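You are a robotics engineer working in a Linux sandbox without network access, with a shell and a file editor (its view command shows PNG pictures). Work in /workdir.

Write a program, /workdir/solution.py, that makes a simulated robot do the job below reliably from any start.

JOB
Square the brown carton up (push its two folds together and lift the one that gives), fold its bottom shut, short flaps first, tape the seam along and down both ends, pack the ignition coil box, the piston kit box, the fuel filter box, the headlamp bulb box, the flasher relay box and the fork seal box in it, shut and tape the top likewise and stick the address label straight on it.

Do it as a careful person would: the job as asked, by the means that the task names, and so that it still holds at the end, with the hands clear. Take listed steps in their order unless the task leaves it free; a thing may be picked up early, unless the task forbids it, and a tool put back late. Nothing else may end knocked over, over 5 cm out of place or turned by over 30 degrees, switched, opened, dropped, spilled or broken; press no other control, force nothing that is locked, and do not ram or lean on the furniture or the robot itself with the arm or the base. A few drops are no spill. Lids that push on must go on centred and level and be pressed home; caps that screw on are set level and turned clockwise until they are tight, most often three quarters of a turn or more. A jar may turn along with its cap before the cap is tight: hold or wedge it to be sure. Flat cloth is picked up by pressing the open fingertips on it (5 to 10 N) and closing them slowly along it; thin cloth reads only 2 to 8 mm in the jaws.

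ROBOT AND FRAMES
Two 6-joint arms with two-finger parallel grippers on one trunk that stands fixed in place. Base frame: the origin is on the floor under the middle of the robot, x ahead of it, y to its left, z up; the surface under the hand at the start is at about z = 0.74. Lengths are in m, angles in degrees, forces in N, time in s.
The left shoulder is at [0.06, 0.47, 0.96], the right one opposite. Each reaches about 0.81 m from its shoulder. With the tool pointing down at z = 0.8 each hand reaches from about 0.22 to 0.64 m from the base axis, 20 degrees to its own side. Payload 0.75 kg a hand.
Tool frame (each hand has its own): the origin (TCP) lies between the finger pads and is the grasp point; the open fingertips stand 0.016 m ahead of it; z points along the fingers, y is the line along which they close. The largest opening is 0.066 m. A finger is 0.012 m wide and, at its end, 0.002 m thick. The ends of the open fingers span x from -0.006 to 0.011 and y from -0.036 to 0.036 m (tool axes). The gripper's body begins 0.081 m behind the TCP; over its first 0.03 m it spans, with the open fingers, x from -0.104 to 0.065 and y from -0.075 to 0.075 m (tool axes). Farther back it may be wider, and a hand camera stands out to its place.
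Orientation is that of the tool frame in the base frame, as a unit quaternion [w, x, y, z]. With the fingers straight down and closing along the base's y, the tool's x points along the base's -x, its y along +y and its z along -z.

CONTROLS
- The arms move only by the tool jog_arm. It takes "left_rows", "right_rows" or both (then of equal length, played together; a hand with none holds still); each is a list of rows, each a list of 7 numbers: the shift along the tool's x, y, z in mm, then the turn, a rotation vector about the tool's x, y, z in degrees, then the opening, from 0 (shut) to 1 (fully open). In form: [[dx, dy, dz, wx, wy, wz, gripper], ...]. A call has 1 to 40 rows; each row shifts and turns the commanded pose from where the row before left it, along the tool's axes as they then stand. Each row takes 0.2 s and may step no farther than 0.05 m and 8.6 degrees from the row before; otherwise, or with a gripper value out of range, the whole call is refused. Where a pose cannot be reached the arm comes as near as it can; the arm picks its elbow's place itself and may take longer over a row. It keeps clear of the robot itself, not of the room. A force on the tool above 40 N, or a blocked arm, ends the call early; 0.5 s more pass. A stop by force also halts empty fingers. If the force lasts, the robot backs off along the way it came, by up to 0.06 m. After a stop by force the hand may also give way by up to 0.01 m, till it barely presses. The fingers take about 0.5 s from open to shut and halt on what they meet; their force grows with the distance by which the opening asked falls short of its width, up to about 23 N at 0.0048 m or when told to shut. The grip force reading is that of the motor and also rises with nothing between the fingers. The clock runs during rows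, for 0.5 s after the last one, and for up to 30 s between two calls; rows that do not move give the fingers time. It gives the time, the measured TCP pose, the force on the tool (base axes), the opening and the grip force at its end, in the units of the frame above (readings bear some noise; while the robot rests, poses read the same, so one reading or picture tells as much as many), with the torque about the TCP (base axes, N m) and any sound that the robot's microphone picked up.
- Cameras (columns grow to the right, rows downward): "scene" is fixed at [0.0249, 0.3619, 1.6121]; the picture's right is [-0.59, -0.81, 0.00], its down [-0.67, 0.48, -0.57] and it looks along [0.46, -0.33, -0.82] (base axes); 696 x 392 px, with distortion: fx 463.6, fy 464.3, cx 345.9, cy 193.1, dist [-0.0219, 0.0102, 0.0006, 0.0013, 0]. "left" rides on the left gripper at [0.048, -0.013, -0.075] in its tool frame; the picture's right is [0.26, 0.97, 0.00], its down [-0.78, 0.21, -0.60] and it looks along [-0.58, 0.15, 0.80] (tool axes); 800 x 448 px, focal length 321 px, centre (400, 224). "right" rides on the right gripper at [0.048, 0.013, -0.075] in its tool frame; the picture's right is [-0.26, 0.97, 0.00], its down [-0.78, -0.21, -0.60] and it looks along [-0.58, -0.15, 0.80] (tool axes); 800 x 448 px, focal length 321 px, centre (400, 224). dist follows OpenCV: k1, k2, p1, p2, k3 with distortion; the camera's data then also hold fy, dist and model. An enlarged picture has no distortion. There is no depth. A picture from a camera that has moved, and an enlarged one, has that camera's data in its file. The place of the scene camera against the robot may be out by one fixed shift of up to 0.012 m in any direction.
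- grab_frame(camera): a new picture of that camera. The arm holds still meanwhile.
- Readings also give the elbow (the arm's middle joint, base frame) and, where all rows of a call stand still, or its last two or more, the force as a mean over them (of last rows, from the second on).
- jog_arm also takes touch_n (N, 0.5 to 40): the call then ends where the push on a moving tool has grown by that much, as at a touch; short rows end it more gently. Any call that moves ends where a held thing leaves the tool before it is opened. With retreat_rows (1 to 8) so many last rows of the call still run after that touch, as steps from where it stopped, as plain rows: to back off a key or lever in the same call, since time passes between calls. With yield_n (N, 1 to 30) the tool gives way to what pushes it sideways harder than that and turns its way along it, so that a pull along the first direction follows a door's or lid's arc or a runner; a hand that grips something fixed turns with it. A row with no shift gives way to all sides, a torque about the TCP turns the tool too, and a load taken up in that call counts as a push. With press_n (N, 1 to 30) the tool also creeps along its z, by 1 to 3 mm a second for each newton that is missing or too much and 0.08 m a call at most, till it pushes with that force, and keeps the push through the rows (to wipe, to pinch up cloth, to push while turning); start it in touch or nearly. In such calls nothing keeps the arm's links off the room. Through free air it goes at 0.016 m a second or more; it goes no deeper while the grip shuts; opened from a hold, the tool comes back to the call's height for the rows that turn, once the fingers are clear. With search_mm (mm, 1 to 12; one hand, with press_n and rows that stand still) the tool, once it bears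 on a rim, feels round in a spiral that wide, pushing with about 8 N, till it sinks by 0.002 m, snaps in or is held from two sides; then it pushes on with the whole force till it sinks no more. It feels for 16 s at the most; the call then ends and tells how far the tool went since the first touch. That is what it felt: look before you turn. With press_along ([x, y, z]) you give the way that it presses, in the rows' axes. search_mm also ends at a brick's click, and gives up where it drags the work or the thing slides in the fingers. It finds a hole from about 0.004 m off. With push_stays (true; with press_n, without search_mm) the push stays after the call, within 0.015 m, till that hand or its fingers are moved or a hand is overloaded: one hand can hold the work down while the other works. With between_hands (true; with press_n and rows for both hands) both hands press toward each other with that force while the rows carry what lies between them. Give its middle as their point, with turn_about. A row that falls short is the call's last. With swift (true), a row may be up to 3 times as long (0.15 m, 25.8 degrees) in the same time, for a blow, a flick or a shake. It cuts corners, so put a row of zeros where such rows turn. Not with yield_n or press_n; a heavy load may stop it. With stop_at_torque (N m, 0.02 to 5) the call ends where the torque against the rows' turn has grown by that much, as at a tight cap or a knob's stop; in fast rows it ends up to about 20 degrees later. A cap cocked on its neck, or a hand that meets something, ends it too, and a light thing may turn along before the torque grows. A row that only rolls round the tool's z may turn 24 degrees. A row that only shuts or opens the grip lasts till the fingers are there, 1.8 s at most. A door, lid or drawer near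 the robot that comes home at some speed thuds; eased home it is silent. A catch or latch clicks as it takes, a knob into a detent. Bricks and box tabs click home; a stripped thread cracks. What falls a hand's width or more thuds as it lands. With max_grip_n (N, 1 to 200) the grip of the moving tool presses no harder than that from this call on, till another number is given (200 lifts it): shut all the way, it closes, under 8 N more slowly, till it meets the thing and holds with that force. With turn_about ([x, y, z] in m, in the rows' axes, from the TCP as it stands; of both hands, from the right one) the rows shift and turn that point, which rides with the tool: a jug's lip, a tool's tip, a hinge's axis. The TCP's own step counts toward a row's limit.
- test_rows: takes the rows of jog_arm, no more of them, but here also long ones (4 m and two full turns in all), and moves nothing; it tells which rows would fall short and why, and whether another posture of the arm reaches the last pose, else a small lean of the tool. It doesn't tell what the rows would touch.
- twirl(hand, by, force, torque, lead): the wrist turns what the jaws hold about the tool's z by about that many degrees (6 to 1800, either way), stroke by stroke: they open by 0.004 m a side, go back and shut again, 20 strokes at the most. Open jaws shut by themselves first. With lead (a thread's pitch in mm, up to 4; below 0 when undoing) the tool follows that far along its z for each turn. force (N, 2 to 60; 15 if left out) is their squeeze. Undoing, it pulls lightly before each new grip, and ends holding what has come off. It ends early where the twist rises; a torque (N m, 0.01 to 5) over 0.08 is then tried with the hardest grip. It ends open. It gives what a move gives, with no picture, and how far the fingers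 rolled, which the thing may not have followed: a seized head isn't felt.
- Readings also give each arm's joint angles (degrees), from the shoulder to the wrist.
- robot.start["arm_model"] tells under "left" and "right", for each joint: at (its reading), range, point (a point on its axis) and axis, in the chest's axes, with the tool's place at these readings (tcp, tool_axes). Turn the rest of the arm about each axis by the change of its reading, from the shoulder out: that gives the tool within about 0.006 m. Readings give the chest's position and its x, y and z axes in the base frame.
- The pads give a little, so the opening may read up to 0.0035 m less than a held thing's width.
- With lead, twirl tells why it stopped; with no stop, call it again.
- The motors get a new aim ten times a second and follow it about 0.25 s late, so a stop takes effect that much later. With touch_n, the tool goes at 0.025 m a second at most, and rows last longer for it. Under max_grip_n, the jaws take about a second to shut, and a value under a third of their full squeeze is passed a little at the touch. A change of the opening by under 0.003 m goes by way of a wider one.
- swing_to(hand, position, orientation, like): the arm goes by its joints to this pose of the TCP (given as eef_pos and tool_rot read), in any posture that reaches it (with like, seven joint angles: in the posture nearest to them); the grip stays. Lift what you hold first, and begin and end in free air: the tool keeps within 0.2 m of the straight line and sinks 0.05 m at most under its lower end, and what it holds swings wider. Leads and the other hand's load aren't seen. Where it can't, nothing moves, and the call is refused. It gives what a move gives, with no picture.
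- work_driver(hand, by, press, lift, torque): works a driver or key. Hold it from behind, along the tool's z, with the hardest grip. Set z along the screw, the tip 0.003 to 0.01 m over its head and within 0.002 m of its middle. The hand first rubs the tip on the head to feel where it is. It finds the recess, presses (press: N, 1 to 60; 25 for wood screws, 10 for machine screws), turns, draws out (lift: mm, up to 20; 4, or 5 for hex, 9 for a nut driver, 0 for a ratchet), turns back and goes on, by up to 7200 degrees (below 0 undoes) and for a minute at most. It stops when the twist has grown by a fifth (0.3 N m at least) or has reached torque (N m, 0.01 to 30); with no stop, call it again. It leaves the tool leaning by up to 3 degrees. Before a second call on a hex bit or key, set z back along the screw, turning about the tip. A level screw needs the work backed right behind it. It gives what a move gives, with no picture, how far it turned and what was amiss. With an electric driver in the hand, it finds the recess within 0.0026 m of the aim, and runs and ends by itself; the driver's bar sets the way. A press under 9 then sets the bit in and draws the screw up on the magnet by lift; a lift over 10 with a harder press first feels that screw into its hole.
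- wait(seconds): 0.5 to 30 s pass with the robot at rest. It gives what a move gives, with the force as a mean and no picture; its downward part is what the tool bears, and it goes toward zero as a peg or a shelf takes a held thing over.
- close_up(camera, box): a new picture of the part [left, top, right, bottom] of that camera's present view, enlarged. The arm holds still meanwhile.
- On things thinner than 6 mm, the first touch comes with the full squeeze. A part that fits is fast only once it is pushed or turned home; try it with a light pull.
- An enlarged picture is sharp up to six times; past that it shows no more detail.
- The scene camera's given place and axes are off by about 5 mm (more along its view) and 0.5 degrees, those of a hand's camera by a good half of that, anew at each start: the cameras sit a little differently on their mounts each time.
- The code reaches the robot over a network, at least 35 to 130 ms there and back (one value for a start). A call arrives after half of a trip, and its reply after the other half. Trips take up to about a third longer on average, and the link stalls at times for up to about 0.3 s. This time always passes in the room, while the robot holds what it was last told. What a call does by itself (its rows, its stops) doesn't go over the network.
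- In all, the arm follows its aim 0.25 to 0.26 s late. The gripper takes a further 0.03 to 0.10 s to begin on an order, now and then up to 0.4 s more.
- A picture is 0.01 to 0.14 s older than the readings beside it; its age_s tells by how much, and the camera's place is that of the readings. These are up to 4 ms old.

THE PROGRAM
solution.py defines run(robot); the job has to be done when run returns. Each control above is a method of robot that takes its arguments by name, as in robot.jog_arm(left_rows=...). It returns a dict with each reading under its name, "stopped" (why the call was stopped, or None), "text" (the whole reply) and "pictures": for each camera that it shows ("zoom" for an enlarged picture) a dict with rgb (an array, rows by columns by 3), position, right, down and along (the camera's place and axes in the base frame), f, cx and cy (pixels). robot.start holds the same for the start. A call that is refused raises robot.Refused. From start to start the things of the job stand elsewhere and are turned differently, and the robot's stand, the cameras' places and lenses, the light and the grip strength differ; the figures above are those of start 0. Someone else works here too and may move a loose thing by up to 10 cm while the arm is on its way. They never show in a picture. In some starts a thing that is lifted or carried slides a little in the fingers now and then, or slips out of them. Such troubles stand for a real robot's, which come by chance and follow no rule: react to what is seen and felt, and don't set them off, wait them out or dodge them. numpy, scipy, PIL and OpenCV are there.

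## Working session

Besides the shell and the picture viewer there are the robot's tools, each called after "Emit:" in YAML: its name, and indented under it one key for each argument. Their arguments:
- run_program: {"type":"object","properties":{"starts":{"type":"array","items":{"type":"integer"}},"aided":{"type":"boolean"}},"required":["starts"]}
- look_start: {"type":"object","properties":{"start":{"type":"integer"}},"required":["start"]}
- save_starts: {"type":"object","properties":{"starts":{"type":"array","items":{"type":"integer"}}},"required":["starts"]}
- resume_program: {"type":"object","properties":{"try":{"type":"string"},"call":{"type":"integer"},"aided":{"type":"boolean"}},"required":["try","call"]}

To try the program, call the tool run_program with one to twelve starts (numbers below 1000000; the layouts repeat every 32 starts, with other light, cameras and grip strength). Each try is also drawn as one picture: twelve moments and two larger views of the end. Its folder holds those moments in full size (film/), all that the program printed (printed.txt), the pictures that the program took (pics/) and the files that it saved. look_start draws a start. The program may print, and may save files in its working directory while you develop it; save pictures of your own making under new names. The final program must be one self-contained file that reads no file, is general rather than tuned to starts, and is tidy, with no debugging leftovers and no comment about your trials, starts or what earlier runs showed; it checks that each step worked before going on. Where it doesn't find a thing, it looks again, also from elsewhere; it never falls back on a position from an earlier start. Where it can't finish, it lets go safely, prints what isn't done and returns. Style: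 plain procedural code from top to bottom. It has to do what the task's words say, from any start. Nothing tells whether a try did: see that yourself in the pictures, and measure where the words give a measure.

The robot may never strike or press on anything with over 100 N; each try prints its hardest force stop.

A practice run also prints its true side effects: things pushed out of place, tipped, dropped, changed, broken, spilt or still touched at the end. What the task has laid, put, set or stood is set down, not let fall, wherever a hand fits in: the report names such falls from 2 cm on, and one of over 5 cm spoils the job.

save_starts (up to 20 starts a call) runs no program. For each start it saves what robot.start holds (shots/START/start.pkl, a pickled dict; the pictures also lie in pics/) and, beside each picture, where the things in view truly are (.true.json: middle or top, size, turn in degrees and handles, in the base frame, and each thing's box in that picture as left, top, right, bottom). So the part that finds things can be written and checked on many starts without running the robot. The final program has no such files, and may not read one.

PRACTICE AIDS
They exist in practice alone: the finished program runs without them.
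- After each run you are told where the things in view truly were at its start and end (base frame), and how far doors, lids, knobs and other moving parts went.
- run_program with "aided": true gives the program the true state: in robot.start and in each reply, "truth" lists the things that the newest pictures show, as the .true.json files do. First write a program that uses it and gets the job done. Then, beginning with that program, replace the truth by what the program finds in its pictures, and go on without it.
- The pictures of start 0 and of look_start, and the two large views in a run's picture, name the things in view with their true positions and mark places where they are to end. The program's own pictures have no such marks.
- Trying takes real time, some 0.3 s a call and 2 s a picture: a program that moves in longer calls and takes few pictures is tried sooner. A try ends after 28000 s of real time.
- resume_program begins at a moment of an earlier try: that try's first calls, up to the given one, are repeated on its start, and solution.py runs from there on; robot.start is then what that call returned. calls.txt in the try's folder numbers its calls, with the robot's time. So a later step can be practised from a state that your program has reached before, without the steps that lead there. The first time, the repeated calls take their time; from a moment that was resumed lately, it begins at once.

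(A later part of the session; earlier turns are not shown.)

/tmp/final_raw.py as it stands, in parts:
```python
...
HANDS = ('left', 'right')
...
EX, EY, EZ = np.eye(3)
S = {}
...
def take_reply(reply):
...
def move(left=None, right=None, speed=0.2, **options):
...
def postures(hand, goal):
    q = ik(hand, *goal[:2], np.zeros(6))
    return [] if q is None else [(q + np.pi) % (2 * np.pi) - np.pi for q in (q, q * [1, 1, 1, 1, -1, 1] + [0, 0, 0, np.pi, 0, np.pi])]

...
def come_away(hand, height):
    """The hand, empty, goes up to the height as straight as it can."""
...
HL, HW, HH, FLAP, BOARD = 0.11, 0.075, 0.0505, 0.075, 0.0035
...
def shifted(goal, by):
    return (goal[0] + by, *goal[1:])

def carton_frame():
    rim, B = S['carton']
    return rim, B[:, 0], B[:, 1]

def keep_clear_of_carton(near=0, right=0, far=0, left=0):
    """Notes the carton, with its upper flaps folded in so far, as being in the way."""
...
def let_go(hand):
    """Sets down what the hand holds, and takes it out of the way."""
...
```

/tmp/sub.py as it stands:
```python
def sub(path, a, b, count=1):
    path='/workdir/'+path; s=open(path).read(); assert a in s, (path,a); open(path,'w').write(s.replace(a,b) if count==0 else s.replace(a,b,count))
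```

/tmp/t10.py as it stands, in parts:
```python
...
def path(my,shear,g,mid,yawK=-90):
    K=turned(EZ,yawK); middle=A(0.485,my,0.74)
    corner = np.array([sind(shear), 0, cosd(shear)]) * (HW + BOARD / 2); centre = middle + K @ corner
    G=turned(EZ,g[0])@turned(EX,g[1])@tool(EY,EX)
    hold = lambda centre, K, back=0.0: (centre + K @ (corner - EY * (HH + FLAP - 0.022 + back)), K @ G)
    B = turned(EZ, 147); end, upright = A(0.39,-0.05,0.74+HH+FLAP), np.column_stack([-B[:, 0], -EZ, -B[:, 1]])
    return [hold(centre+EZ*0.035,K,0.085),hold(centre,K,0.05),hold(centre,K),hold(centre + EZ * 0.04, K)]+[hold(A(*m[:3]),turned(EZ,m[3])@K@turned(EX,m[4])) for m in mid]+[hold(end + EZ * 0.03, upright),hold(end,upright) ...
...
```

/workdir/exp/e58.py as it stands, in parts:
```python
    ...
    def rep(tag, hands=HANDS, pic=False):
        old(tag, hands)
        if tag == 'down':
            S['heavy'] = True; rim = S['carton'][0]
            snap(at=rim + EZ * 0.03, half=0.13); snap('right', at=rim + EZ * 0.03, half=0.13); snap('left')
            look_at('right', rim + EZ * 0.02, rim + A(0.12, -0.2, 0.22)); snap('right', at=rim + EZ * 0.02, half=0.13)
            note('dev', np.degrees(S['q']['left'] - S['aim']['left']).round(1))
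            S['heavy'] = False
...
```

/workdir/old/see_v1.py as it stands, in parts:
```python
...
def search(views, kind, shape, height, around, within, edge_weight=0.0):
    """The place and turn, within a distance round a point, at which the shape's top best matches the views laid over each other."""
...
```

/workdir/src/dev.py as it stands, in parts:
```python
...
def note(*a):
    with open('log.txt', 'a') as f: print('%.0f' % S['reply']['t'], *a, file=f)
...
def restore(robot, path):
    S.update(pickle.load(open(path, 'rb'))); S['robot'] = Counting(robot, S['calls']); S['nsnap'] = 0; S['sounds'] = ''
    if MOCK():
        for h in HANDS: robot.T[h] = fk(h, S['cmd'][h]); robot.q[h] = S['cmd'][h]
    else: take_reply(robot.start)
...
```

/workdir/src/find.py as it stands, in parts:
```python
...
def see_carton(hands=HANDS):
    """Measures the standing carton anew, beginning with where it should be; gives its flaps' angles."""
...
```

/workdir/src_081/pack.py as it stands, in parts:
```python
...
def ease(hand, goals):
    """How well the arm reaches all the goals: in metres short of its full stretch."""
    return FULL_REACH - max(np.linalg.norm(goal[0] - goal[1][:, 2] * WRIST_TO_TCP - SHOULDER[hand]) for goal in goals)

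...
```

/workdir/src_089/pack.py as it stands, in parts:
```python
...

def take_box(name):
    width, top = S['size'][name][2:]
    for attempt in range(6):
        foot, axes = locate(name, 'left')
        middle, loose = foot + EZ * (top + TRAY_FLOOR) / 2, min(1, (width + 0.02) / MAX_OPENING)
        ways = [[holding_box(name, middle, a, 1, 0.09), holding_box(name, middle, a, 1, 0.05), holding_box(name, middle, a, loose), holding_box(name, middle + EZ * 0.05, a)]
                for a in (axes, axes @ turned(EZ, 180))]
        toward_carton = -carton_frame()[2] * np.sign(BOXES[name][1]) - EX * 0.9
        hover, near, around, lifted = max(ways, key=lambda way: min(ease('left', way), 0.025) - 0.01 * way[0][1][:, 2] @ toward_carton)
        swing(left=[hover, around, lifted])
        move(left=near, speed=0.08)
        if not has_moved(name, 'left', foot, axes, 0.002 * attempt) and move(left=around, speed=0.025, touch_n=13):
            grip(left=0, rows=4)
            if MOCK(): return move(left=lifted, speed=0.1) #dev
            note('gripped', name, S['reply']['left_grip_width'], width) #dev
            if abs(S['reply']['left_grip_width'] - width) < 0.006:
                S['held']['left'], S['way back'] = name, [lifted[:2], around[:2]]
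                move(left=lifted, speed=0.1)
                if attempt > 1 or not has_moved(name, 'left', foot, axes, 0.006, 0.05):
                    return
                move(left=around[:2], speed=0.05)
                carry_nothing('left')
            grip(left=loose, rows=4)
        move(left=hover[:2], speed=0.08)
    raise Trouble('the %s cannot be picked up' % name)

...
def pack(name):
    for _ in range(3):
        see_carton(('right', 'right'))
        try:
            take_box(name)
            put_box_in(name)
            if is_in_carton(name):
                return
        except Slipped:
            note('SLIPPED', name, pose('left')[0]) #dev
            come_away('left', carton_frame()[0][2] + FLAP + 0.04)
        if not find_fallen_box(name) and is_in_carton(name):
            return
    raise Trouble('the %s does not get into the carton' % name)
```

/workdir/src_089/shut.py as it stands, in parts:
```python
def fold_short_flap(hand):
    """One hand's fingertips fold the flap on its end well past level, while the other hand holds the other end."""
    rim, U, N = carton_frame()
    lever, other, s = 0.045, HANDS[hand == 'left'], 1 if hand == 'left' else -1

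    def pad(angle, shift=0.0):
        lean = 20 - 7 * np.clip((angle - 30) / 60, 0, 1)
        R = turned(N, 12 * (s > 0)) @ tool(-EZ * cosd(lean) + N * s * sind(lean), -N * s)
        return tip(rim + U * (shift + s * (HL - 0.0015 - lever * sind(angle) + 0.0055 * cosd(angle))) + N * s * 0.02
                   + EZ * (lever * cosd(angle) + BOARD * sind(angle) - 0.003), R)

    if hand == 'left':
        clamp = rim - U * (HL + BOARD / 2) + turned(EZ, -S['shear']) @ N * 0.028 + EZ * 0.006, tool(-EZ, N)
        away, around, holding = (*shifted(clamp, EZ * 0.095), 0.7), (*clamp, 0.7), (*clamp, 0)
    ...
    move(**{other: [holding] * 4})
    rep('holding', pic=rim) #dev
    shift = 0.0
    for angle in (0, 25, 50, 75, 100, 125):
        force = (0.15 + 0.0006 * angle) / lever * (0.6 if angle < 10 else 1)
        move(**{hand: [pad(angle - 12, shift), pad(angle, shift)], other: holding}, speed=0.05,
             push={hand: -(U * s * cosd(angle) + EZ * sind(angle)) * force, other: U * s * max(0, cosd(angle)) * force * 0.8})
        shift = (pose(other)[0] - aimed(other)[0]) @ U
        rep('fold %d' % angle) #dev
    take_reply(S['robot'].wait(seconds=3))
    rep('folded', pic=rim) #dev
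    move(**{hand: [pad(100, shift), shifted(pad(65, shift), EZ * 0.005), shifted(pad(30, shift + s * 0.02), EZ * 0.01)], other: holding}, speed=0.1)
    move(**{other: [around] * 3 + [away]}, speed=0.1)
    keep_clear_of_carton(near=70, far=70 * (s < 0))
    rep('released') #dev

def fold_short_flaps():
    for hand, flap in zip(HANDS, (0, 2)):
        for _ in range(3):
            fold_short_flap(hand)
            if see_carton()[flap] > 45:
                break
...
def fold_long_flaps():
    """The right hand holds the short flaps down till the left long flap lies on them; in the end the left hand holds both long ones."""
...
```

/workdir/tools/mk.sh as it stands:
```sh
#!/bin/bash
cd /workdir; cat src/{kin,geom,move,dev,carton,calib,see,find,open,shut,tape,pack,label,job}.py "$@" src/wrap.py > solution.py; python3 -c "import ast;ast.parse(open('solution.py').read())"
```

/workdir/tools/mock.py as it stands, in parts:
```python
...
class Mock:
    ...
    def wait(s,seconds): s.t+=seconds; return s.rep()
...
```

```bash
cd /workdir && cat src/dev.py; grep -h "holding\b.*\|fold 0\|fold 25\|fold 50" runs/093_start47/log.txt | cut -c1-260 | head -20
```

```text
np.set_printoptions(precision=3, suppress=True, linewidth=200)
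def A(*v): return np.array(v, float)
def note(*a):
    with open('log.txt', 'a') as f: print('%.0f' % S['reply']['t'], *a, file=f)
class Counting:
    def __init__(s, robot, n=0): s.r, s.n, s.start, s.Refused, s.truth = robot, n, robot.start, robot.Refused, robot.start.get('truth', [])
    def __getattr__(s, name):
        f = getattr(s.r, name)
        def call(**k):
            s.n += 1; r = f(**k); s.truth = r.get('truth', s.truth)
            for line in r.get('text', '').split('\n'):
                if re.search('sound|heard|microph', line): note('SOUND', line[:150])
            for h in HANDS:
                if h + '_force' in r and np.linalg.norm(r[h + '_force']) > 24 and name == 'jog_arm' and h + '_rows' in k: note('READS', h, r[h + '_force'], 'stretch %.3f' % np.linalg.norm(chain(h, read_joints(h, r))[2][3] - SHOULDER[h]))
            return r
        return call
MOCK = lambda: type(S['robot'].r).__name__ == 'Mock'
def truth():
    T = {t['name'].replace('brown carton ', ''): t for t in S['robot'].truth}
    S.setdefault('seen', {}).update(T)
    return T
LIGHT = True
def snap(cam='scene', at=None, half=0.2, tag=''):
    if LIGHT and not S.get('heavy'): return
    robot = S['robot']
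    if at is None:
        pic = robot.grab_frame(camera=cam)['pictures'][cam]
    else:
        pic = S.get('scenepic') if cam == 'scene' and 'scenepic' in S else robot.grab_frame(camera=cam)['pictures'][cam]
        if cam == 'scene': S['scenepic'] = pic
        d = np.array(at) - pic['position']; z = d @ pic['along']
        u, v = pic['cx'] + pic['f'] * (d @ pic['right']) / z, pic['cy'] + pic['f'] * (d @ pic['down']) / z
        w = abs(half * pic['f'] / z); H, W = pic['rgb'].shape[:2]; u, v = np.clip(u, 0, W), np.clip(v, 0, H)
        pic = robot.close_up(camera=cam, box=[int(max(0, u - w * 1.5)), int(max(0, v - w * 0.85)), int(min(W, u + w * 1.5)), int(min(H, v + w * 0.85))])['pictures']['zoom']
    S['nsnap'] = S.get('nsnap', 0) + 1
    cv2.imwrite('s%03d_%s.jpg' % (S['nsnap'], tag.replace(' ', '_')), pic['rgb'][:, :, ::-1])
    return pic
def checkpoint(name):
    pickle.dump(dict({k: v for k, v in S.items() if k not in ('robot', 'views', 'ba', 'drop')}, calls=S['robot'].n), open('ck_%s.pkl' % name, 'wb')); note('CHECKPOINT', name, 'call', S['robot'].n)
def restore(robot, path):
    S.update(pickle.load(open(path, 'rb'))); S['robot'] = Counting(robot, S['calls']); S['nsnap'] = 0; S['sounds'] = ''
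    if MOCK():
        for h in HANDS: robot.T[h] = fk(h, S['cmd'][h]); robot.q[h] = S['cmd'][h]
    else: take_reply(robot.start)
KNOWN = {0: ([0.4228, 0.3604], [0.79, -0.74, 0.79, -1.81, -1.32, -2.49], [-1.49, -0.45, 0.18, 4.81, -1.11, -3.25]),
         1: ([0.4031, 0.308], [-0.87, 0, 0, 1.39, -0.86, -5], [0.15, -0.13, 0.18, -1.67, 0.46, -0.65]),
         3: ([0.464, 0.3803], [0, 0, 0, 0.06, -0.22, 0.68], [-1.09, -0.14, -0.25, 2.64, 0, 0.52]),
         5: ([0.4366, 0.3826], [0.47, -0.73, 0.25, -1.63, -0.5, 2.86], [-0.16, -0.29, -0.38, 0.04, 1.12, -1.37])}
def begin_known(robot, k=None, left=1.0, right=1.0):
    begin(Counting(robot)); S['grip'].update(left=left, right=right)
    S['k'] = k = k if k is not None else min(KNOWN, key=lambda k: np.linalg.norm(A(*KNOWN[k][0]) - robot.start['left_eef_pos'][:2]))
    S['offset'] = {'left': np.radians(KNOWN[k][1]), 'right': np.radians(KNOWN[k][2])}
    for h in HANDS: resync(h)
def show(*names):
    for n in names:
        for k, t in truth().items():
            if n in k: note('  ', k, {a: b for a, b in t.items() if a not in ('name', 'box', 'size')})
def flaps_now():
    return {''.join(w[0] for w in n.split()[:2]): t['now'] for n, t in truth().items() if 'now' in t and ('flap' in n or 'wall' in n)}
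def rep(tag, hands=HANDS, pic=False):
    if pic is not False: snap(tag=tag) if pic is True else snap(at=pic, half=0.2, tag=tag)
    r = S['reply']; c = truth().get('brown carton'); I = lambda v: str(np.round(v).astype(int).tolist()).replace(',', '')
    note(tag, ' '.join('%s e%s F%s w%.0f' % (h[0], I((pose(h)[0] - aimed(h)[0]) * 1e3), I(felt(h)), r[h + '_grip_width'] * 1e3) for h in hands),
         c and (c['centre'], c['yaw'], c['tilt']), ' '.join('%s%d' % kv for kv in flaps_now().items() if abs(kv[1]) > 1 and kv[0] not in ('lw', 'bw')))
def mock_free(*names):
    if MOCK(): S['robot'].r.obst = {i: b for i, b in S['panels'].items() if i not in names}
def dbg(hand, waypoints):
    import sys
    q0 = ik(hand, *waypoints[0][:2], np.zeros(6))
    for q in (q0, q0 * [1, 1, 1, 1, -1, 1] + [0, 0, 0, np.pi, 0, np.pi]):
        q = (q + np.pi) % (2 * np.pi) - np.pi; out = [np.degrees(q).round().astype(int).tolist()]
        for a, b in zip(waypoints, waypoints[1:]):
            for t in np.linspace(0.1, 1, 10):
                q = None if q is None else ik(hand, *between(a[:2], b[:2], t), q)
            out.append(None if q is None else np.degrees(q).round().astype(int).tolist())
        print('test line', hand, str(out).replace(', ', ' '), file=sys.stderr)

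def record(cam, tag, **extra):
    if MOCK(): return
    pic = snap(cam, tag=tag)
    with open('rec.pkl', 'ab') as f:
        pickle.dump(dict(tag=tag, cam=cam, pic=dict(pic, rgb=cv2.imencode('.png', pic['rgb'])[1]), q=dict(S['q']), offset=S['offset'], truth=S['robot'].truth, carton=S.get('carton'), gun=S.get('gun'), grip=dict(S['grip']), **extra), f)

def dump(view):
    if not MOCK():
        with open('views.pkl', 'ab') as f:
            pickle.dump(dict(view, rgb=cv2.imencode('.png', view['rgb'])[1], tag=S.get('tag', ''), t=S['reply']['t'], n=S['robot'].n, truth=S['robot'].truth, carton=S.get('carton'), gun=S.get('gun')), f)
        truth()
    return view

def judge(name, place=None):
    place = S['where'][name] if place is None else place
    key, off, turn = {'flat carton': ('brown carton', 0.075, 0), 'tray': ('order tray', 0, 90), 'tape gun': ('red tape gun', 0.007, 0), 'label': ('address label', 0, 90)}.get(name, (name, 0, 0))
    t = S.get('seen', {}).get(key)
    if not t: return place.round(3)
    c = t['handles'][0] if name == 'tape gun' else t['centre']; period = 360 if name == 'flat carton' else 180
    return '(%.0f,%.0f,%.1f)' % ((place[0] - c[0] - off * cosd(t['yaw'])) * 1e3, (place[1] - c[1] - off * sind(t['yaw'])) * 1e3, (place[2] - t['yaw'] - turn + period / 2) % period - period / 2)
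def true_shear():
    th = [180 - t['now'] if 'back' in n else t['now'] for n, t in truth().items() if 'wall' in n and 'now' in t]
    return th[0] if th else 90
def judge_tube(x):
    c = S.get('seen', {}).get('brown carton')
    return c and 'off (%.0f,%.0f,%.1f) shear %.0f' % ((x[0] - c['centre'][0]) * 1e3, (x[1] - c['centre'][1]) * 1e3, x[2] - c['yaw'], 90 - true_shear())
def judge_carton(x):
    c, th, up = S.get('seen', {}).get('brown carton'), true_shear(), 1 if S['carton'][0][2] < 0.88 else -1
    if not c: return ''
    u = A(cosd(c['yaw']), sind(c['yaw']), 0); o = A(*c['centre']) + np.cross(u, EZ * up) * (HW * sind(th) + BOARD / 2) + u * HW * cosd(th)
    return 'off (%.0f,%.0f,%.1f) shear %.0f' % ((x[0] - o[0]) * 1e3, (x[1] - o[1]) * 1e3, (x[2] - c['yaw'] + 90) % 180 - 90, 90 - th) + ' ' + ' '.join('%s%d' % kv for kv in flaps_now().items() if abs(kv[1]) > 1 and 'w' not in kv[0])
def where_raised(e):
    import traceback; return [(f.name, f.lineno) for f in traceback.extract_tb(e.__traceback__)][1:]
def start_up():
    global adjust, find_tracks
    truth()
    for h in HANDS: resync(h)
    S['tag'] = 'survey'
    if MOCK():
        find_tracks = lambda v: (); adjust = lambda v: np.full(24, 50); S['ba'] = dict(x=np.zeros(60)); calibrate(); T = S['seen']
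        P = lambda n, off=0, turn=0: A(T[n]['centre'][0] + off * cosd(T[n]['yaw']), T[n]['centre'][1] + off * sind(T[n]['yaw']), T[n]['yaw'] + turn) if n in T else A(0.46, 0.3, 0)
        S['where'] = dict({n: P(n) for n in BOXES}, **{'flat carton': P('brown carton', 0.075), 'tray': P('order tray', 0, 90), 'tape gun': P('red tape gun', -0.087), 'label': P('address label', 0, 90) if 'address label' in T else A(0.46, -0.48, 0)})
        S['tray home'], S['side wall'] = S['where']['tray'][1], min(SIDE_WALL, S['where']['label'][1] - 0.06)
    else: take_stock(calibrate())
def gun_in_hand(look=True):
    if look and not MOCK():
        snap(); 'red tape gun' in truth() or snap('right')
    g = truth().get('red tape gun')
    if MOCK() or g is None and 'gun' not in S: hh, d = A(-0.024, 0, -0.022), A(0.068, -0.018, 0.065)
    elif g is None: S['inhand'] = 'unseen'; return S['gun']
    else:
        h = A(*g['handles'][0]); p, R = pose('right'); d = R.T @ (A(*g['centre']) - h); hh = R.T @ (h - p)
    f0 = ry(np.radians(0.5)) @ unit(d * [1, 0, 1]); w0 = -EY; a = np.arcsin((d @ w0) / np.linalg.norm(d)) - np.arctan2(0.018, 0.0935)
    f = f0 * np.cos(a) + w0 * np.sin(a); w = w0 * np.cos(a) - f0 * np.sin(a)
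    S['inhand'] = 'hh%s incl %.0f pry %.0f' % ((hh * 1e3).round().astype(int), np.degrees(np.arctan2(f0[0], f0[2])), np.degrees(a))
    return hh + f * 0.235 - w * 0.033, np.column_stack([f, w, np.cross(f, w)])
def which_start(robot):
    for k in range(20):
        if np.allclose(pickle.load(open('/workdir/shots/%d/start.pkl' % k, 'rb'))['left_eef_pos'], robot.start['left_eef_pos'], atol=0.0006): return k
def arm_drops(drops):
    """drops: [(thing, nth hold, nth send while held, fraction)]: the jaws open there, as if the thing slipped out."""
    global send
    whole, holds, state = send, {}, dict(name=None, n=0)
    def send(rows, **o):
        for h in rows:
            name = S['held'][h]
            if name != state.get(h):
                state[h], state['n'] = name, 0
                holds[name] = holds.get(name, 0) + 1
            state['n'] += bool(name)
            for thing, hold, nth, fraction in drops:
                if name == thing and holds[name] == hold and state['n'] == nth:
                    k = max(1, int(len(rows[h]) * fraction)); note('DROP', name, k, len(rows[h]))
                    whole({h: rows[h][:k] + [[0.0] * 6 + [0.9]] * 3 + [[0.0] * 7] * 3 * (name != 'tape gun')}); S['grip'][h] = 0.9 * (name == 'tape gun'); aim_here(h); resync(h); state[h] = None
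                    raise Slipped('dropped on purpose')
        for h in HANDS:
            if not S['held'][h]: state[h] = None
        return whole(rows, **o)

def jacobian(hand, q):
    p, R, points, axes = chain(hand, q)
    return np.vstack([np.cross(axes, p - points).T, axes.T])

def felt(hand):
    q = S['q'][hand]
    return np.linalg.lstsq(compliance(hand, q), S['cmd'][hand] - q - S['lag'][hand] - sag_and_friction(hand, q)[0], rcond=None)[0]

316 holding l e[-1 0 -1] F[0 1 -1] w0 r e[-1 0 -2] F[-1 -1 3] w2 ([0.442, 0.012, 0.866], 148.0, 90) rb1 rw88
317 fold 0 l e[1 0 0] F[1 0 -1] w0 r e[-1 0 -2] F[-2 0 3] w2 ([0.442, 0.012, 0.866], 148.0, 90) rb5 rw88
318 fold 25 l e[-5 -3 0] F[3 -1 -2] w0 r e[0 0 -2] F[-3 1 2] w2 ([0.441, 0.009, 0.866], 150.0, 90) rb20 rw86
319 fold 50 l e[-5 -2 0] F[2 0 -1] w0 r e[0 0 -2] F[-2 1 2] w2 ([0.441, 0.009, 0.866], 149.0, 90) rb47 rw87
349 holding l e[-2 -1 -1] F[-1 2 0] w66 r e[1 -1 -1] F[-3 -2 2] w0 ([0.441, 0.009, 0.866], 149.0, 90) lb1 rw87 rb75 bb1
350 fold 0 l e[-2 -1 -1] F[1 1 3] w66 r e[1 2 -1] F[-1 1 0] w0 ([0.44, 0.009, 0.869], 150.0, 90) lb11 rw87 rb75 bb1
351 fold 25 l e[-3 -2 -1] F[2 0 2] w66 r e[2 -3 -1] F[-3 2 -1] w0 ([0.44, 0.008, 0.87], 150.0, 90) lb24 rw88 rb75 bb1
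352 fold 50 l e[-5 -3 -1] F[2 0 2] w66 r e[13 -14 2] F[-4 4 -6] w0 ([0.436, 0.007, 0.866], 149.0, 90) lb27 rw89 rb75 bb1
962 holding l e[1 -1 -1] F[0 1 0] w0 r e[-1 1 -2] F[-1 -1 3] w3 ([0.432, 0.019, 0.792], -33.0, 90) lt-1 rw87 rb89 bt-1
962 fold 0 l e[2 -1 -2] F[0 2 6] w0 r e[-1 1 -2] F[-2 0 3] w3 ([0.432, 0.019, 0.792], -33.0, 90) lt7 rw87 rb89 bt-1
964 fold 25 l e[1 1 -2] F[2 -1 3] w0 r e[-1 1 -2] F[-3 0 3] w3 ([0.432, 0.019, 0.792], -33.0, 90) lt24 rw87 rb89 bt-1
965 fold 50 l e[1 0 -2] F[1 1 2] w0 r e[-1 1 -2] F[-3 0 3] w3 ([0.432, 0.019, 0.792], -33.0, 90) lt50 rw87 bt-1 rb89 ft-1
994 holding l e[-1 -1 -2] F[0 0 3] w66 r e[0 -2 -2] F[-3 -2 3] w0 ([0.434, 0.018, 0.792], -34.0, 90) rt1 lt73 rw87 lb89 ft-1 bt-1
995 fold 0 l e[-2 -2 -2] F[0 2 7] w66 r e[0 -2 -2] F[-5 -1 3] w0 ([0.434, 0.018, 0.792], -34.0, 90) rt11 lt73 lb89 rw87 ft-1 bt-1
997 fold 25 l e[-2 -2 -3] F[1 1 7] w66 r e[-1 -3 -5] F[-5 0 3] w0 ([0.434, 0.017, 0.792], -34.0, 90) rt26 lt73 rw87 lb89 ft-1 bt-1
998 fold 50 l e[-1 -3 -2] F[1 1 5] w66 r e[6 -9 0] F[-4 2 -3] w0 ([0.435, 0.016, 0.792], -35.0, 90) rt40 lt73 rw87 lb89 ft-1 bt-1
```

```bash
cd /workdir && python3 - <<'E'
import glob,re
for f in sorted(glob.glob('runs/*/log.txt')):
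    r=int(f.split('/')[1][:3])
    if r<60: continue
    L=open(f).read().split('\n')
    for i,l in enumerate(L):
        if ' holding ' in l and 'w0 r' in l and re.search(r'rw\d+',l):
            blk=[x for x in L[i:i+12] if re.search(' (holding|fold 0|fold 25|fold 50|fold 75|fold 125|released) ',x)][:7]
            def g(x,k):
                m=re.search(r' %s(-?\d+)'%k,x); return int(m.group(1)) if m else 0
            top = ' 0.79' in l
            if top: continue
            print(f.split('/')[1], 'rw',[g(x,'rw') for x in blk],'rb',[g(x,'rb') for x in blk], 'bb',[g(x,'bb') for x in blk[2:5]],'fb',[g(x,'fb') for x in blk[2:5]])
E
```

```text
077_start12 rw [86, 86, 84, 84, 85, 87, 87] rb [1, 8, 20, 41, 61, 124, 70] bb [0, -1, -3] fb [0, 0, 0]
077_start3 rw [87, 87, 85, 86, 86, 87, 87] rb [1, 7, 21, 46, 68, 127, 73] bb [0, 0, -1] fb [0, 0, 0]
077_start4 rw [90, 89, 86, 87, 87, 87, 87] rb [1, 9, 19, 52, 76, 127, 73] bb [1, 0, 0] fb [0, 0, 0]
078_start0 rw [87, 87, 85, 85, 86, 87, 87] rb [1, 6, 20, 46, 70, 128, 74] bb [0, 0, -1] fb [0, 0, 0]
078_start1 rw [89, 89, 86, 87, 87, 87, 87] rb [1, 8, 23, 54, 79, 127, 74] bb [0, 0, 0] fb [0, 0, 0]
078_start12 rw [88, 88, 86, 87, 87, 87, 87] rb [1, 7, 19, 51, 76, 125, 72] bb [0, 0, 0] fb [0, 0, 0]
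078_start17 rw [88, 88, 87, 87, 87, 87, 87] rb [1, 5, 19, 49, 77, 129, 74] bb [0, 0, 0] fb [0, 0, 0]
078_start3 rw [88, 88, 86, 86, 87, 87, 87] rb [1, 7, 22, 52, 75, 129, 74] bb [0, 0, -1] fb [0, 0, 0]
078_start5 rw [87, 87, 86, 87, 87, 87, 87] rb [1, 7, 22, 51, 78, 129, 74] bb [1, 0, 0] fb [0, 0, 0]
080_start10 rw [88, 88, 87, 87, 87, 87, 87] rb [1, 6, 22, 48, 75, 126, 72] bb [0, 0, 0] fb [0, 0, 0]
080_start12 rw [87, 87, 86, 86, 87, 87, 87] rb [1, 7, 17, 47, 75, 127, 73] bb [0, 0, 0] fb [0, 0, 0]
080_start17 rw [89, 89, 88, 88, 88, 88, 88] rb [1, 5, 19, 49, 77, 131, 76] bb [1, 1, 1] fb [0, 0, 0]
080_start18 rw [88, 88, 86, 86, 87, 87, 87] rb [1, 8, 20, 52, 77, 126, 73] bb [0, 0, -1] fb [0, 0, 0]
080_start3 rw [88, 87, 85, 86, 87, 87, 87] rb [1, 7, 22, 44, 73, 129, 90] bb [0, 0, 0] fb [0, 0, 0]
080_start4 rw [90, 89, 86, 86, 87, 87, 87] rb [1, 9, 18, 46, 73, 130, 75] bb [1, 0, 0] fb [0, 0, 0]
080_start6 rw [89, 89, 87, 87, 87, 87, 87] rb [1, 7, 22, 51, 78, 127, 73] bb [0, 0, 0] fb [0, 0, 0]
080_start7 rw [88, 88, 86, 86, 87, 87, 87] rb [0, 8, 19, 50, 78, 127, 73] bb [0, 0, 0] fb [0, 0, 0]
081_start10 rw [87, 87, 86, 87, 87, 87, 88] rb [1, 6, 22, 50, 76, 128, 74] bb [0, 0, 0] fb [0, 0, 0]
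081_start12 rw [88, 88, 86, 86, 87, 87, 87] rb [1, 7, 20, 48, 73, 124, 71] bb [0, 0, 0] fb [0, 0, 0]
081_start18 rw [88, 88, 86, 86, 86, 87, 87] rb [1, 7, 22, 53, 74, 125, 72] bb [0, 0, -2] fb [0, 0, 0]
081_start3 rw [88, 88, 85, 86, 87, 87, 87] rb [1, 7, 20, 47, 72, 128, 71] bb [0, 0, 0] fb [0, 0, 0]
081_start6 rw [89, 89, 87, 88, 88, 88, 88] rb [0, 8, 21, 53, 78, 127, 73] bb [0, 0, 0] fb [0, 0, 0]
083_start11 rw [87, 87, 85, 86, 87, 87, 87] rb [1, 6, 19, 46, 72, 131, 75] bb [0, 0, 0] fb [0, 0, 0]
083_start13 rw [88, 88, 86, 86, 87, 87, 87] rb [1, 8, 19, 39, 76, 124, 82] bb [1, 0, 0] fb [0, 0, 0]
083_start14 rw [89, 88, 85, 85, 86, 87, 87] rb [1, 8, 19, 52, 72, 129, 74] bb [0, -1, -2] fb [0, 0, 0]
083_start15 rw [87, 87, 85, 85, 87, 87, 87] rb [1, 5, 19, 47, 70, 131, 75] bb [0, 0, 0] fb [0, 0, 0]
083_start16 rw [88, 88, 86, 86, 87, 87, 87] rb [1, 8, 23, 52, 75, 130, 75] bb [0, 0, 0] fb [0, 0, 0]
083_start19 rw [88, 88, 86, 86, 86, 86, 87] rb [1, 8, 18, 53, 71, 123, 71] bb [0, -1, -2] fb [0, 0, 0]
083_start2 rw [86, 86, 85, 86, 87, 87, 87] rb [0, 8, 23, 51, 76, 124, 72] bb [0, 0, 0] fb [0, 0, 0]
083_start9 rw [90, 89, 86, 86, 87, 87, 87] rb [1, 9, 23, 52, 78, 130, 75] bb [0, 0, 0] fb [0, 0, 0]
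084_start20 rw [88, 88, 87, 87, 87, 87, 88] rb [1, 6, 22, 48, 75, 132, 76] bb [0, 0, 0] fb [0, 0, 0]
084_start21 rw [84, 85, 84, 84, 86, 88, 88] rb [1, 5, 16, 28, 63, 126, 72] bb [1, 0, -1] fb [0, 0, 0]
084_start22 rw [88, 88, 86, 87, 87, 87, 87] rb [1, 5, 21, 49, 76, 128, 74] bb [1, 0, 0] fb [0, 0, 0]
084_start23 rw [87, 87, 86, 87, 87, 87, 88] rb [1, 5, 22, 47, 75, 128, 73] bb [1, 0, 0] fb [0, 0, 0]
084_start24 rw [88, 87, 85, 86, 87, 87, 87] rb [1, 7, 21, 46, 69, 128, 74] bb [0, 0, 0] fb [0, 0, 0]
084_start25 rw [88, 88, 86, 86, 87, 87, 87] rb [1, 5, 22, 50, 73, 128, 74] bb [0, 0, 0] fb [0, 0, 0]
084_start26 rw [89, 89, 86, 87, 87, 87, 88] rb [1, 9, 22, 53, 81, 126, 73] bb [0, 0, 0] fb [0, 0, 0]
084_start27 rw [89, 89, 87, 87, 88, 88, 88] rb [1, 8, 20, 52, 78, 132, 76] bb [0, 0, 0] fb [0, 0, 0]
085_start21 rw [84, 84, 83, 86, 87, 87, 89] rb [1, 4, 18, 46, 77, 131, 75] bb [0, 0, 0] fb [0, 0, 0]
085_start26 rw [88, 88, 86, 87, 87, 87, 87] rb [1, 6, 21, 52, 78, 131, 75] bb [0, 0, 0] fb [0, 0, 0]
085_start33 rw [87, 87, 86, 87, 87, 87, 87] rb [0, 7, 21, 51, 77, 130, 75] bb [0, 0, 0] fb [0, 0, 0]
085_start36 rw [89, 89, 86, 87, 87, 87, 87] rb [1, 9, 22, 50, 76, 127, 73] bb [0, 0, 0] fb [0, 0, 0]
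085_start38 rw [89, 89, 86, 87, 87, 87, 87] rb [1, 7, 21, 52, 76, 126, 73] bb [0, 0, 0] fb [0, 0, 0]
085_start39 rw [89, 89, 86, 86, 87, 87, 87] rb [0, 9, 22, 53, 76, 126, 72] bb [0, 0, 0] fb [0, 0, 0]
085_start42 rw [88, 88, 87, 88, 88, 88, 88] rb [1, 8, 21, 53, 76, 124, 71] bb [1, 1, 1] fb [0, 0, 0]
085_start45 rw [88, 88, 86, 87, 87, 87, 87] rb [1, 7, 24, 52, 77, 124, 71] bb [0, 0, 0] fb [0, 0, 0]
086_start26 rw [88, 87, 86, 87, 87, 87, 87] rb [1, 6, 25, 53, 78, 131, 75] bb [0, 0, 0] fb [0, 0, 0]
086_start32 rw [87, 87, 86, 86, 87, 87, 87] rb [1, 5, 20, 46, 70, 129, 74] bb [0, 0, 0] fb [0, 0, 0]
086_start34 rw [88, 88, 87, 87, 87, 88, 88] rb [0, 7, 21, 51, 76, 127, 73] bb [0, 0, 0] fb [0, 0, 0]
086_start35 rw [87, 87, 85, 85, 86, 87, 87] rb [1, 7, 22, 52, 69, 123, 71] bb [0, -2, -3] fb [0, 0, 0]
086_start37 rw [86, 87, 86, 86, 87, 87, 87] rb [1, 6, 22, 47, 75, 127, 74] bb [0, 0, 0] fb [0, 0, 0]
086_start40 rw [88, 88, 86, 86, 87, 87, 87] rb [0, 7, 22, 49, 75, 126, 73] bb [0, 0, 0] fb [0, 0, 0]
086_start41 rw [88, 88, 87, 87, 87, 87, 88] rb [0, 9, 24, 52, 77, 127, 73] bb [0, 0, 0] fb [0, 0, 0]
086_start58 rw [87, 87, 86, 87, 87, 87, 88] rb [1, 7, 23, 49, 78, 126, 73] bb [0, 0, 0] fb [0, 0, 0]
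093_start16 rw [88, 88, 86, 87, 87, 87, 87] rb [1, 7, 20, 53, 79, 130, 74] bb [1, 1, 1] fb [0, 0, 0]
093_start17 rw [86, 87, 85, 86, 87, 87, 87] rb [1, 7, 16, 48, 72, 128, 73] bb [1, 0, 0] fb [0, 0, 0]
093_start2 rw [88, 89, 87, 87, 87, 87, 87] rb [0, 9, 21, 53, 77, 125, 72] bb [0, 0, 0] fb [0, 0, 0]
093_start26 rw [87, 87, 85, 86, 87, 87, 87] rb [1, 8, 17, 48, 75, 129, 74] bb [1, 0, 0] fb [0, 0, 0]
093_start31 rw [89, 89, 87, 87, 88, 88, 88] rb [1, 8, 20, 50, 78, 126, 73] bb [0, 0, 0] fb [0, 0, 0]
093_start44 rw [84, 84, 81, 78, 71, 57, 59] rb [1, 7, 14, 14, 15, 11, 2] bb [0, 0, -2] fb [0, 0, 0]
093_start47 rw [88, 88, 86, 87, 87, 87, 87] rb [1, 5, 20, 47, 73, 131, 75] bb [0, 0, 0] fb [0, 0, 0]
093_start63 rw [88, 88, 85, 85, 86, 86, 87] rb [1, 8, 24, 48, 72, 129, 75] bb [0, 0, -1] fb [0, 0, 0]
```

```bash
cd /workdir && sed -n '/CHECKPOINT pack_the_fuel/,$p' runs/093_start17/log.txt | cut -c1-260; for r in 26 47 16 31; do echo == $r; sed -n '/CHECKPOINT pack_the_piston/,/CHECKPOINT pack_the_fuel/p' runs/093_start$r/log.txt | cut -c1-220; done
```

```text
718 CHECKPOINT pack_the_fuel_filter_box call 342
730 carton 0.95 [  0.38    0.034 133.04   -3.54    5.22    5.22    2.22    1.92 ] off (6,2,0.0) shear 2 ft-1 bt-1
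734 locate flasher relay box 2.32 False (9,-3,-2.0)
748 check flasher relay box 0.0 2.15 [2. 0.] (7,-3,0.0)
751 stopped left hand out of reach, approached as far as the arm can: row 9 (row 9: the arm can't take that pose from this posture; short by 0.004 m and 1.0 degre
757 gripped flasher relay box 0.0383 0.04
757 UNREACHED [[-0.88, 0.09, -0.47], [0.1, 0.99, 0.0], [0.47, -0.05, -0.88]] [  -7.   13.   46.  190.   -3. -191.]
757 TROUBLE the left hand cannot reach [0.431 0.425 0.805] [('pack', 1676), ('take_box', 1636), ('move', 288), ('joint_path', 192)]
773 stopped stopped in row 11 (left hand): the force on the tool changed by as much as was asked; the commanded pose now lies on the row's line, as far along as t
== 26
803 CHECKPOINT pack_the_piston_kit_box call 416
811 carton 0.93 [  0.38    0.017 132.66   -3.18    0.      2.64   -0.72    3.   ] off (6,1,-0.3) shear 2 
815 locate fuel filter box 2.39 False (8,-1,-1.0)
827 check fuel filter box 0.0 2.31 [-1. -1.] (9,-2,-1.0)
831 gripped fuel filter box 0.0351 0.036
833 check fuel filter box 0.05 1.71 [-4. -2.] (10,-6,-1.0)
833 ease fuel filter box [118, 85, 53, 55, 56]
843 down l e[4 -5 26] F[2 -4 -12] w35 ([0.428, 0.07, 0.792], -47.0, 90) rw87 rb89 bb89 fb90
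843 joints [-47.  51. -26. -39.  51. 116.] [-47.  53. -26. -40.  51. 116.]
847 out l e[1 2 -2] F[-1 0 0] w43 ([0.428, 0.07, 0.792], -47.0, 90) lb89
847     fuel filter box [-66.  36. -79.] -138.0 0
852 inside fuel filter box 0.025 39307
852 CHECKPOINT pack_the_fuel_filter_box call 442
== 47
648 CHECKPOINT pack_the_piston_kit_box call 321
658 carton 0.97 [  0.379   0.031 133.61   -3.36    1.5     5.16    2.22    2.58 ] off (-1,1,-1.4) shear 2 
662 locate fuel filter box 2.3 False (1,-5,0.0)
673 check fuel filter box 0.0 2.33 [-4. -1.] (2,-9,0.0)
677 gripped fuel filter box 0.0349 0.036
680 check fuel filter box 0.05 1.81 [-6. -1.] (2,-11,0.0)
680 ease fuel filter box [129, 97, 65, 67, 69]
690 down l e[6 -7 26] F[1 -3 -8] w35 ([0.432, 0.087, 0.792], -45.0, 90) rw87 rb89 bb89 fb90
690 joints [-48.  49. -22. -35.  48. 117.] [-48.  51. -22. -36.  48. 118.]
694 out l e[0 0 0] F[0 0 0] w43 ([0.436, 0.091, 0.792], -48.0, 90) ft-1 bt-1 lb89
694     fuel filter box [-64.  28. -79.] -138.0 0
698 inside fuel filter box 0.023 38870
698 CHECKPOINT pack_the_fuel_filter_box call 347
== 16
756 CHECKPOINT pack_the_piston_kit_box call 375
767 carton 0.97 [  0.383   0.032 134.18   -2.04    0.72    3.9     1.56    1.86 ] off (1,2,0.2) shear 1 
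771 locate fuel filter box 2.31 False (-2,0,1.0)
783 check fuel filter box 0.0 2.33 [-1. -0.] (-2,-1,1.0)
787 gripped fuel filter box 0.0351 0.036
790 check fuel filter box 0.05 1.06 [23.  1.] (-1,21,-3.0)
790 ease fuel filter box [127, 95, 63, 66, 67]
800 down l e[0 -3 9] F[1 -1 -4] w35 ([0.436, 0.085, 0.792], -46.0, 90) rb89 rw88 bb89 fb90
800 joints [-48.  51. -22. -36.  47. 117.] [-48.  51. -22. -37.  47. 117.]
804 out l e[0 -2 0] F[0 0 0] w43 ([0.439, 0.088, 0.792], -48.0, 90) ft-1 bt-1 lb89
804     fuel filter box [-58.  30. -81.] -143.0 0
808 inside fuel filter box 0.028 39400
808 CHECKPOINT pack_the_fuel_filter_box call 402
== 31
730 CHECKPOINT pack_the_piston_kit_box call 368
737 carton 0.96 [  0.369  -0.01  128.842  -5.25   -1.92   -0.36    0.      0.36 ] off (-0,1,-0.2) shear 2 bt-1
742 locate fuel filter box 2.32 False (-3,5,1.0)
752 check fuel filter box 0.0 2.32 [0. 0.] (-3,5,1.0)
756 gripped fuel filter box 0.0351 0.036
758 check fuel filter box 0.05 1.92 [-1. -0.] (-2,4,3.0)
758 ease fuel filter box [103, 70, 37, 38, 39]
768 down l e[-4 0 -1] F[1 -1 -1] w35 ([0.427, 0.04, 0.792], -51.0, 90) rb89 rw87 bb89 fb90 bt-1
768 joints [-49.  56. -34. 138. -54. -68.] [-49.  56. -34. 138. -54. -67.]
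773 out l e[0 0 0] F[0 -1 -1] w43 ([0.427, 0.04, 0.792], -51.0, 90) bt-1 lb89
773     fuel filter box [-66.  36. -73.] -140.0 0
780 inside fuel filter box 0.049 39277
780 CHECKPOINT pack_the_fuel_filter_box call 394
```

```bash
cd /workdir && for f in runs/08[3-6]_*/log.txt runs/093*/log.txt; do echo -n "$(echo $f | cut -d/ -f2) "; sed -n '/CHECKPOINT pack_the_piston/,/CHECKPOINT pack_the_fuel/p' $f | grep -a -A1 ' down l' | cut -c1-110 | sed 's/(\[.*//' | tr '\n' ' ' | cut -c1-150; echo; done; tail -12 runs/093_start17/calls.txt | cut -c1-200
```

```text
083_start11 695 down l e[-4 -8 13] F[3 -3 -12] w35  700 out l e[0 -3 -1] F[-1 2 4] w43  

083_start13 747 down l e[-1 -7 13] F[4 -5 -13] w35  752 out l e[2 -1 -1] F[-1 1 1] w42  

083_start14 
083_start15 
083_start16 
083_start19 
083_start2 
083_start9 707 down l e[-3 -6 13] F[3 -4 -13] w35  711 out l e[0 -1 -3] F[-2 3 3] w43  

084_start20 672 down l e[-1 -1 1] F[0 0 -1] w35  676 out l e[1 -2 0] F[0 0 0] w43  

084_start21 
084_start22 698 down l e[1 -1 1] F[0 -1 0] w35  702 out l e[0 -1 0] F[0 -1 -1] w43  

084_start23 693 down l e[0 -1 -1] F[0 0 -1] w35  697 out l e[2 0 0] F[0 -1 -1] w43  

084_start24 718 down l e[-2 0 -1] F[-2 3 2] w35  722 out l e[-2 1 -1] F[-1 1 2] w43  

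084_start25 714 down l e[-3 1 0] F[-1 2 2] w35  718 out l e[-1 1 0] F[0 0 -1] w43  

084_start26 891 down l e[-2 2 -1] F[-2 4 2] w35  896 out l e[-2 1 0] F[0 0 -1] w43  

084_start27 672 down l e[-1 0 -1] F[1 -1 -1] w35  676 out l e[3 -1 1] F[1 -1 -2] w43  

085_start21 679 down l e[-1 1 -3] F[-1 2 3] w35  683 out l e[1 2 -2] F[-2 2 0] w43  

085_start26 
085_start33 688 down l e[-1 0 0] F[0 0 2] w35  692 out l e[1 -1 -1] F[0 1 1] w42  

085_start36 711 down l e[-1 -1 1] F[-1 1 2] w35  715 out l e[0 -1 1] F[-1 1 1] w43  

085_start38 678 down l e[-1 0 0] F[0 0 -2] w35  682 out l e[-1 -1 0] F[0 0 0] w43  

085_start39 706 down l e[-6 -6 14] F[3 -3 -13] w35  712 out l e[0 0 -1] F[-1 2 0] w43  

085_start42 670 down l e[-1 1 -1] F[0 0 0] w35  674 out l e[1 -1 1] F[0 0 -1] w43  

085_start45 703 down l e[-1 -1 1] F[0 0 -3] w35  708 out l e[0 0 -2] F[-1 2 1] w43  

086_start26 789 down l e[-4 -4 12] F[4 -6 -12] w35  789 joints [-51.  55. -33. 146. -50. -71.] [-51.  56. -33. 146. -49. -71.] 

086_start32 656 down l e[0 -1 1] F[2 -2 -2] w35  656 joints [-49.  51. -23. -33.  48. 117.] [-49.  50. -22. -34.  47. 118.] 

086_start34 791 down l e[-5 -7 12] F[4 -4 -11] w35  791 joints [-48.  50. -23. -35.  49. 114.] [-48.  51. -23. -34.  48. 114.] 

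086_start35 682 down l e[-2 2 0] F[-1 1 1] w35  682 joints [-48.  50. -21. 145. -46. -67.] [-48.  50. -22. 145. -46. -67.] 

086_start37 668 down l e[-2 -2 1] F[1 0 0] w35  668 joints [-48.  51. -22. -33.  47. 112.] [-48.  50. -22. -34.  47. 112.] 

086_start40 667 down l e[-1 0 0] F[-1 2 1] w34  667 joints [-50.  50. -21. -31.  46. 116.] [-49.  50. -21. -32.  46. 116.] 

086_start41 691 down l e[-4 -8 12] F[4 -4 -11] w35  691 joints [-48.  50. -22. 144. -49. -65.] [-48.  50. -22. 145. -48. -64.] 

086_start58 702 down l e[-4 -4 12] F[3 -4 -11] w34  702 joints [-51.  55. -32. 145. -50. -70.] [-51.  55. -32. 146. -49. -69.] 

093_start16 800 down l e[0 -3 9] F[1 -1 -4] w35  800 joints [-48.  51. -22. -36.  47. 117.] [-48.  51. -22. -37.  47. 117.] 

093_start17 706 down l e[-2 -2 3] F[1 0 -2] w35  706 joints [-47.  51. -21. 142. -47. -62.] [-47.  51. -22. 142. -46. -62.] 

093_start2 797 down l e[-1 -3 1] F[1 0 0] w35  797 joints [-47.  52. -24. -38.  50. 118.] [-47.  52. -24. -39.  49. 119.] 

093_start26 843 down l e[4 -5 26] F[2 -4 -12] w35  843 joints [-47.  51. -26. -39.  51. 116.] [-47.  53. -26. -40.  51. 116.] 

093_start31 768 down l e[-4 0 -1] F[1 -1 -1] w35  768 joints [-49.  56. -34. 138. -54. -68.] [-49.  56. -34. 138. -54. -67.] 

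093_start44 
093_start47 690 down l e[6 -7 26] F[1 -3 -8] w35  690 joints [-48.  49. -22. -35.  48. 117.] [-48.  51. -22. -36.  48. 118.] 

093_start63 762 down l e[-3 -1 -1] F[1 -1 -1] w35  762 joints [-49.  57. -35. 138. -54. -69.] [-49.  56. -35. 138. -54. -68.] 

360 755.3 s jog_arm
361 756.9 s jog_arm
362 758.2 s jog_arm
363 761.6 s jog_arm
364 769.7 s jog_arm
365 773.2 s jog_arm
366 774.1 s swing_to
367 775.0 s swing_to
368 776.4 s jog_arm
369 777.7 s jog_arm
370 780.5 s jog_arm
371 782.6 s jog_arm
```

```bash
cd /workdir && cat tools/sub.py exp/e58.py && cat > /tmp/p1.py <<'E'
exec(open('/workdir/tools/sub.py').read())
sub('src/shut.py', """    lever, other, s = 0.045, HANDS[hand == 'left'], 1 if hand == 'left' else -1
""", """    lever, other, s = 0.045, HANDS[hand == 'left'], 1 if hand == 'left' else -1
    aside = 0.02 + np.clip(0.005 * (S['shear'] - 1.5), 0, 0.02) * (s > 0)
""")
sub('src/shut.py', "+ N * s * 0.02\n", "+ N * s * aside\n")
sub('src/shut.py', """        rep('fold %d' % angle) #dev
    take_reply(S['robot'].wait(seconds=3))
    rep('folded', pic=rim) #dev
    move(**{hand: [pad(100, shift), shifted(pad(65, shift), EZ * 0.005), shifted(pad(30, shift + s * 0.02), EZ * 0.01)], other: holding}, speed=0.1)
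    move(**{other: [around] * 3 + [away]}, speed=0.1)
    keep_clear_of_carton(near=70, far=70 * (s < 0))
""", """        rep('fold %d' % angle) #dev
        jammed = s > 0 and shift < -0.016
        if jammed:
            back = [pad(-20), pad(-20, 0.018)]
            break
    else:
        take_reply(S['robot'].wait(seconds=3))
        back = [pad(100, shift), shifted(pad(65, shift), EZ * 0.005), shifted(pad(30, shift + s * 0.02), EZ * 0.01)]
    rep('folded', pic=rim) #dev
    move(**{hand: back, other: holding}, speed=0.1)
    move(**{other: [around] * 3 + [away]}, speed=0.1)
    keep_clear_of_carton(near=70 * (not jammed), far=70 * (s < 0))
""")
sub('src/pack.py', """def take_box(name):""", """def wrist_bend(goals):
    \"\"\"The least bend of the left wrist at the goals: a straight wrist cannot follow a path.\"\"\"
    return min([90] + [np.degrees(abs(q[4])) for goal in goals for q in postures('left', goal)])

def take_box(name):""")
sub('src/pack.py', "key=lambda way: min(ease('left', way), 0.025) - 0.01 * way[0][1][:, 2] @ toward_carton)",
    "key=lambda way: min(ease('left', way), 0.025) + 0.0025 * min(wrist_bend(way), 15) - 0.01 * way[0][1][:, 2] @ toward_carton)\n        note('ways', [(round(ease('left', w), 3), round(wrist_bend(w)), w[0] is hover) for w in ways]) #dev")
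sub('src/pack.py', """            come_away('left', carton_frame()[0][2] + FLAP + 0.04)
""", """            come_away('left', carton_frame()[0][2] + FLAP + 0.04)
        except Trouble:
            note('PACK TROUBLE', name) #dev
            let_go('left')
            continue
""")
E
python3 /tmp/p1.py; grep -n "shift" runs/093_start47/log.txt | head -2; python3 - <<'E'
import glob,re,numpy as np
U=np.array([np.cos(np.radians(147)),np.sin(np.radians(147))])
out=[]
for f in sorted(glob.glob('/workdir/runs/0[789]*/log.txt')):
    L=open(f).read().split('\n')
    for l in L:
        m=re.search(r' fold (\d+) l e\[.*?\] F\[.*?\] w0 r e\[(-?\d+) (-?\d+) ',l)
        if m: out.append((round(U@[int(m.group(2)),int(m.group(3))]),m.group(1),f.split('/')[-2],' 0.79' in l))
print(sorted(out)[:25])
E
```

```text
def sub(path, a, b, count=1):
    path='/workdir/'+path; s=open(path).read(); assert a in s, (path,a); open(path,'w').write(s.replace(a,b) if count==0 else s.replace(a,b,count))
def run(robot):
    restore(robot, '/workdir/runs/086_start34/ck_pack_the_piston_kit_box.pkl')
    global rep
    old = rep
    def rep(tag, hands=HANDS, pic=False):
        old(tag, hands)
        if tag == 'down':
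            S['heavy'] = True; rim = S['carton'][0]
            snap(at=rim + EZ * 0.03, half=0.13); snap('right', at=rim + EZ * 0.03, half=0.13); snap('left')
            look_at('right', rim + EZ * 0.02, rim + A(0.12, -0.2, 0.22)); snap('right', at=rim + EZ * 0.02, half=0.13)
            note('dev', np.degrees(S['q']['left'] - S['aim']['left']).round(1))
            S['heavy'] = False
    for name in list(BOXES)[1:3]: pack(name)
[(-55, '125', '093_start44', False), (-52, '100', '093_start44', False), (-39, '75', '093_start44', False), (-21, '50', '093_start44', False), (-15, '100', '084_start21', False), (-14, '125', '084_start21', False), (-14, '75', '084_start21', False), (-12, '100', '083_start13', False), (-12, '100', '093_start26', False), (-12, '125', '093_start26', False), (-12, '50', '084_start21', False), (-12, '75', '083_start13', False), (-12, '75', '093_start26', False), (-11, '100', '077_start12', False), (-11, '100', '083_start19', False), (-11, '100', '093_start63', False), (-10, '125', '077_start12', False), (-10, '50', '083_start13', False), (-10, '75', '093_start63', False), (-9, '100', '077_start3', False), (-9, '125', '077_start3', False), (-9, '125', '093_start63', False), (-9, '50', '093_start26', False), (-8, '100', '081_start3', False), (-8, '125', '081_start3', False)]
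```

```bash
cd /workdir && sed -i 's/jammed = s > 0 and shift < -0.016/jammed = s > 0 and shift < -0.018/' src/shut.py && python3 - <<'E'
exec(open('/workdir/tools/sub.py').read())
sub('src/shut.py', "* (s > 0)\n\n    def pad", "* (s > 0)\n    aside = S.pop('aside', aside) #dev\n\n    def pad")
E
cat > exp/e60.py <<'E'
def run(robot):
    restore(robot, '/workdir/runs/093_start44/ck_square_the_carton_up.pkl')
    S['aside'] = 0.02
    try:
        fold_short_flaps()
        fold_long_flaps(); note(see_carton(('right', 'right')))
    except Trouble as e:
        note('TROUBLE', e)
E
tools/mk.sh exp/e60.py
```

```text
(no output)
```

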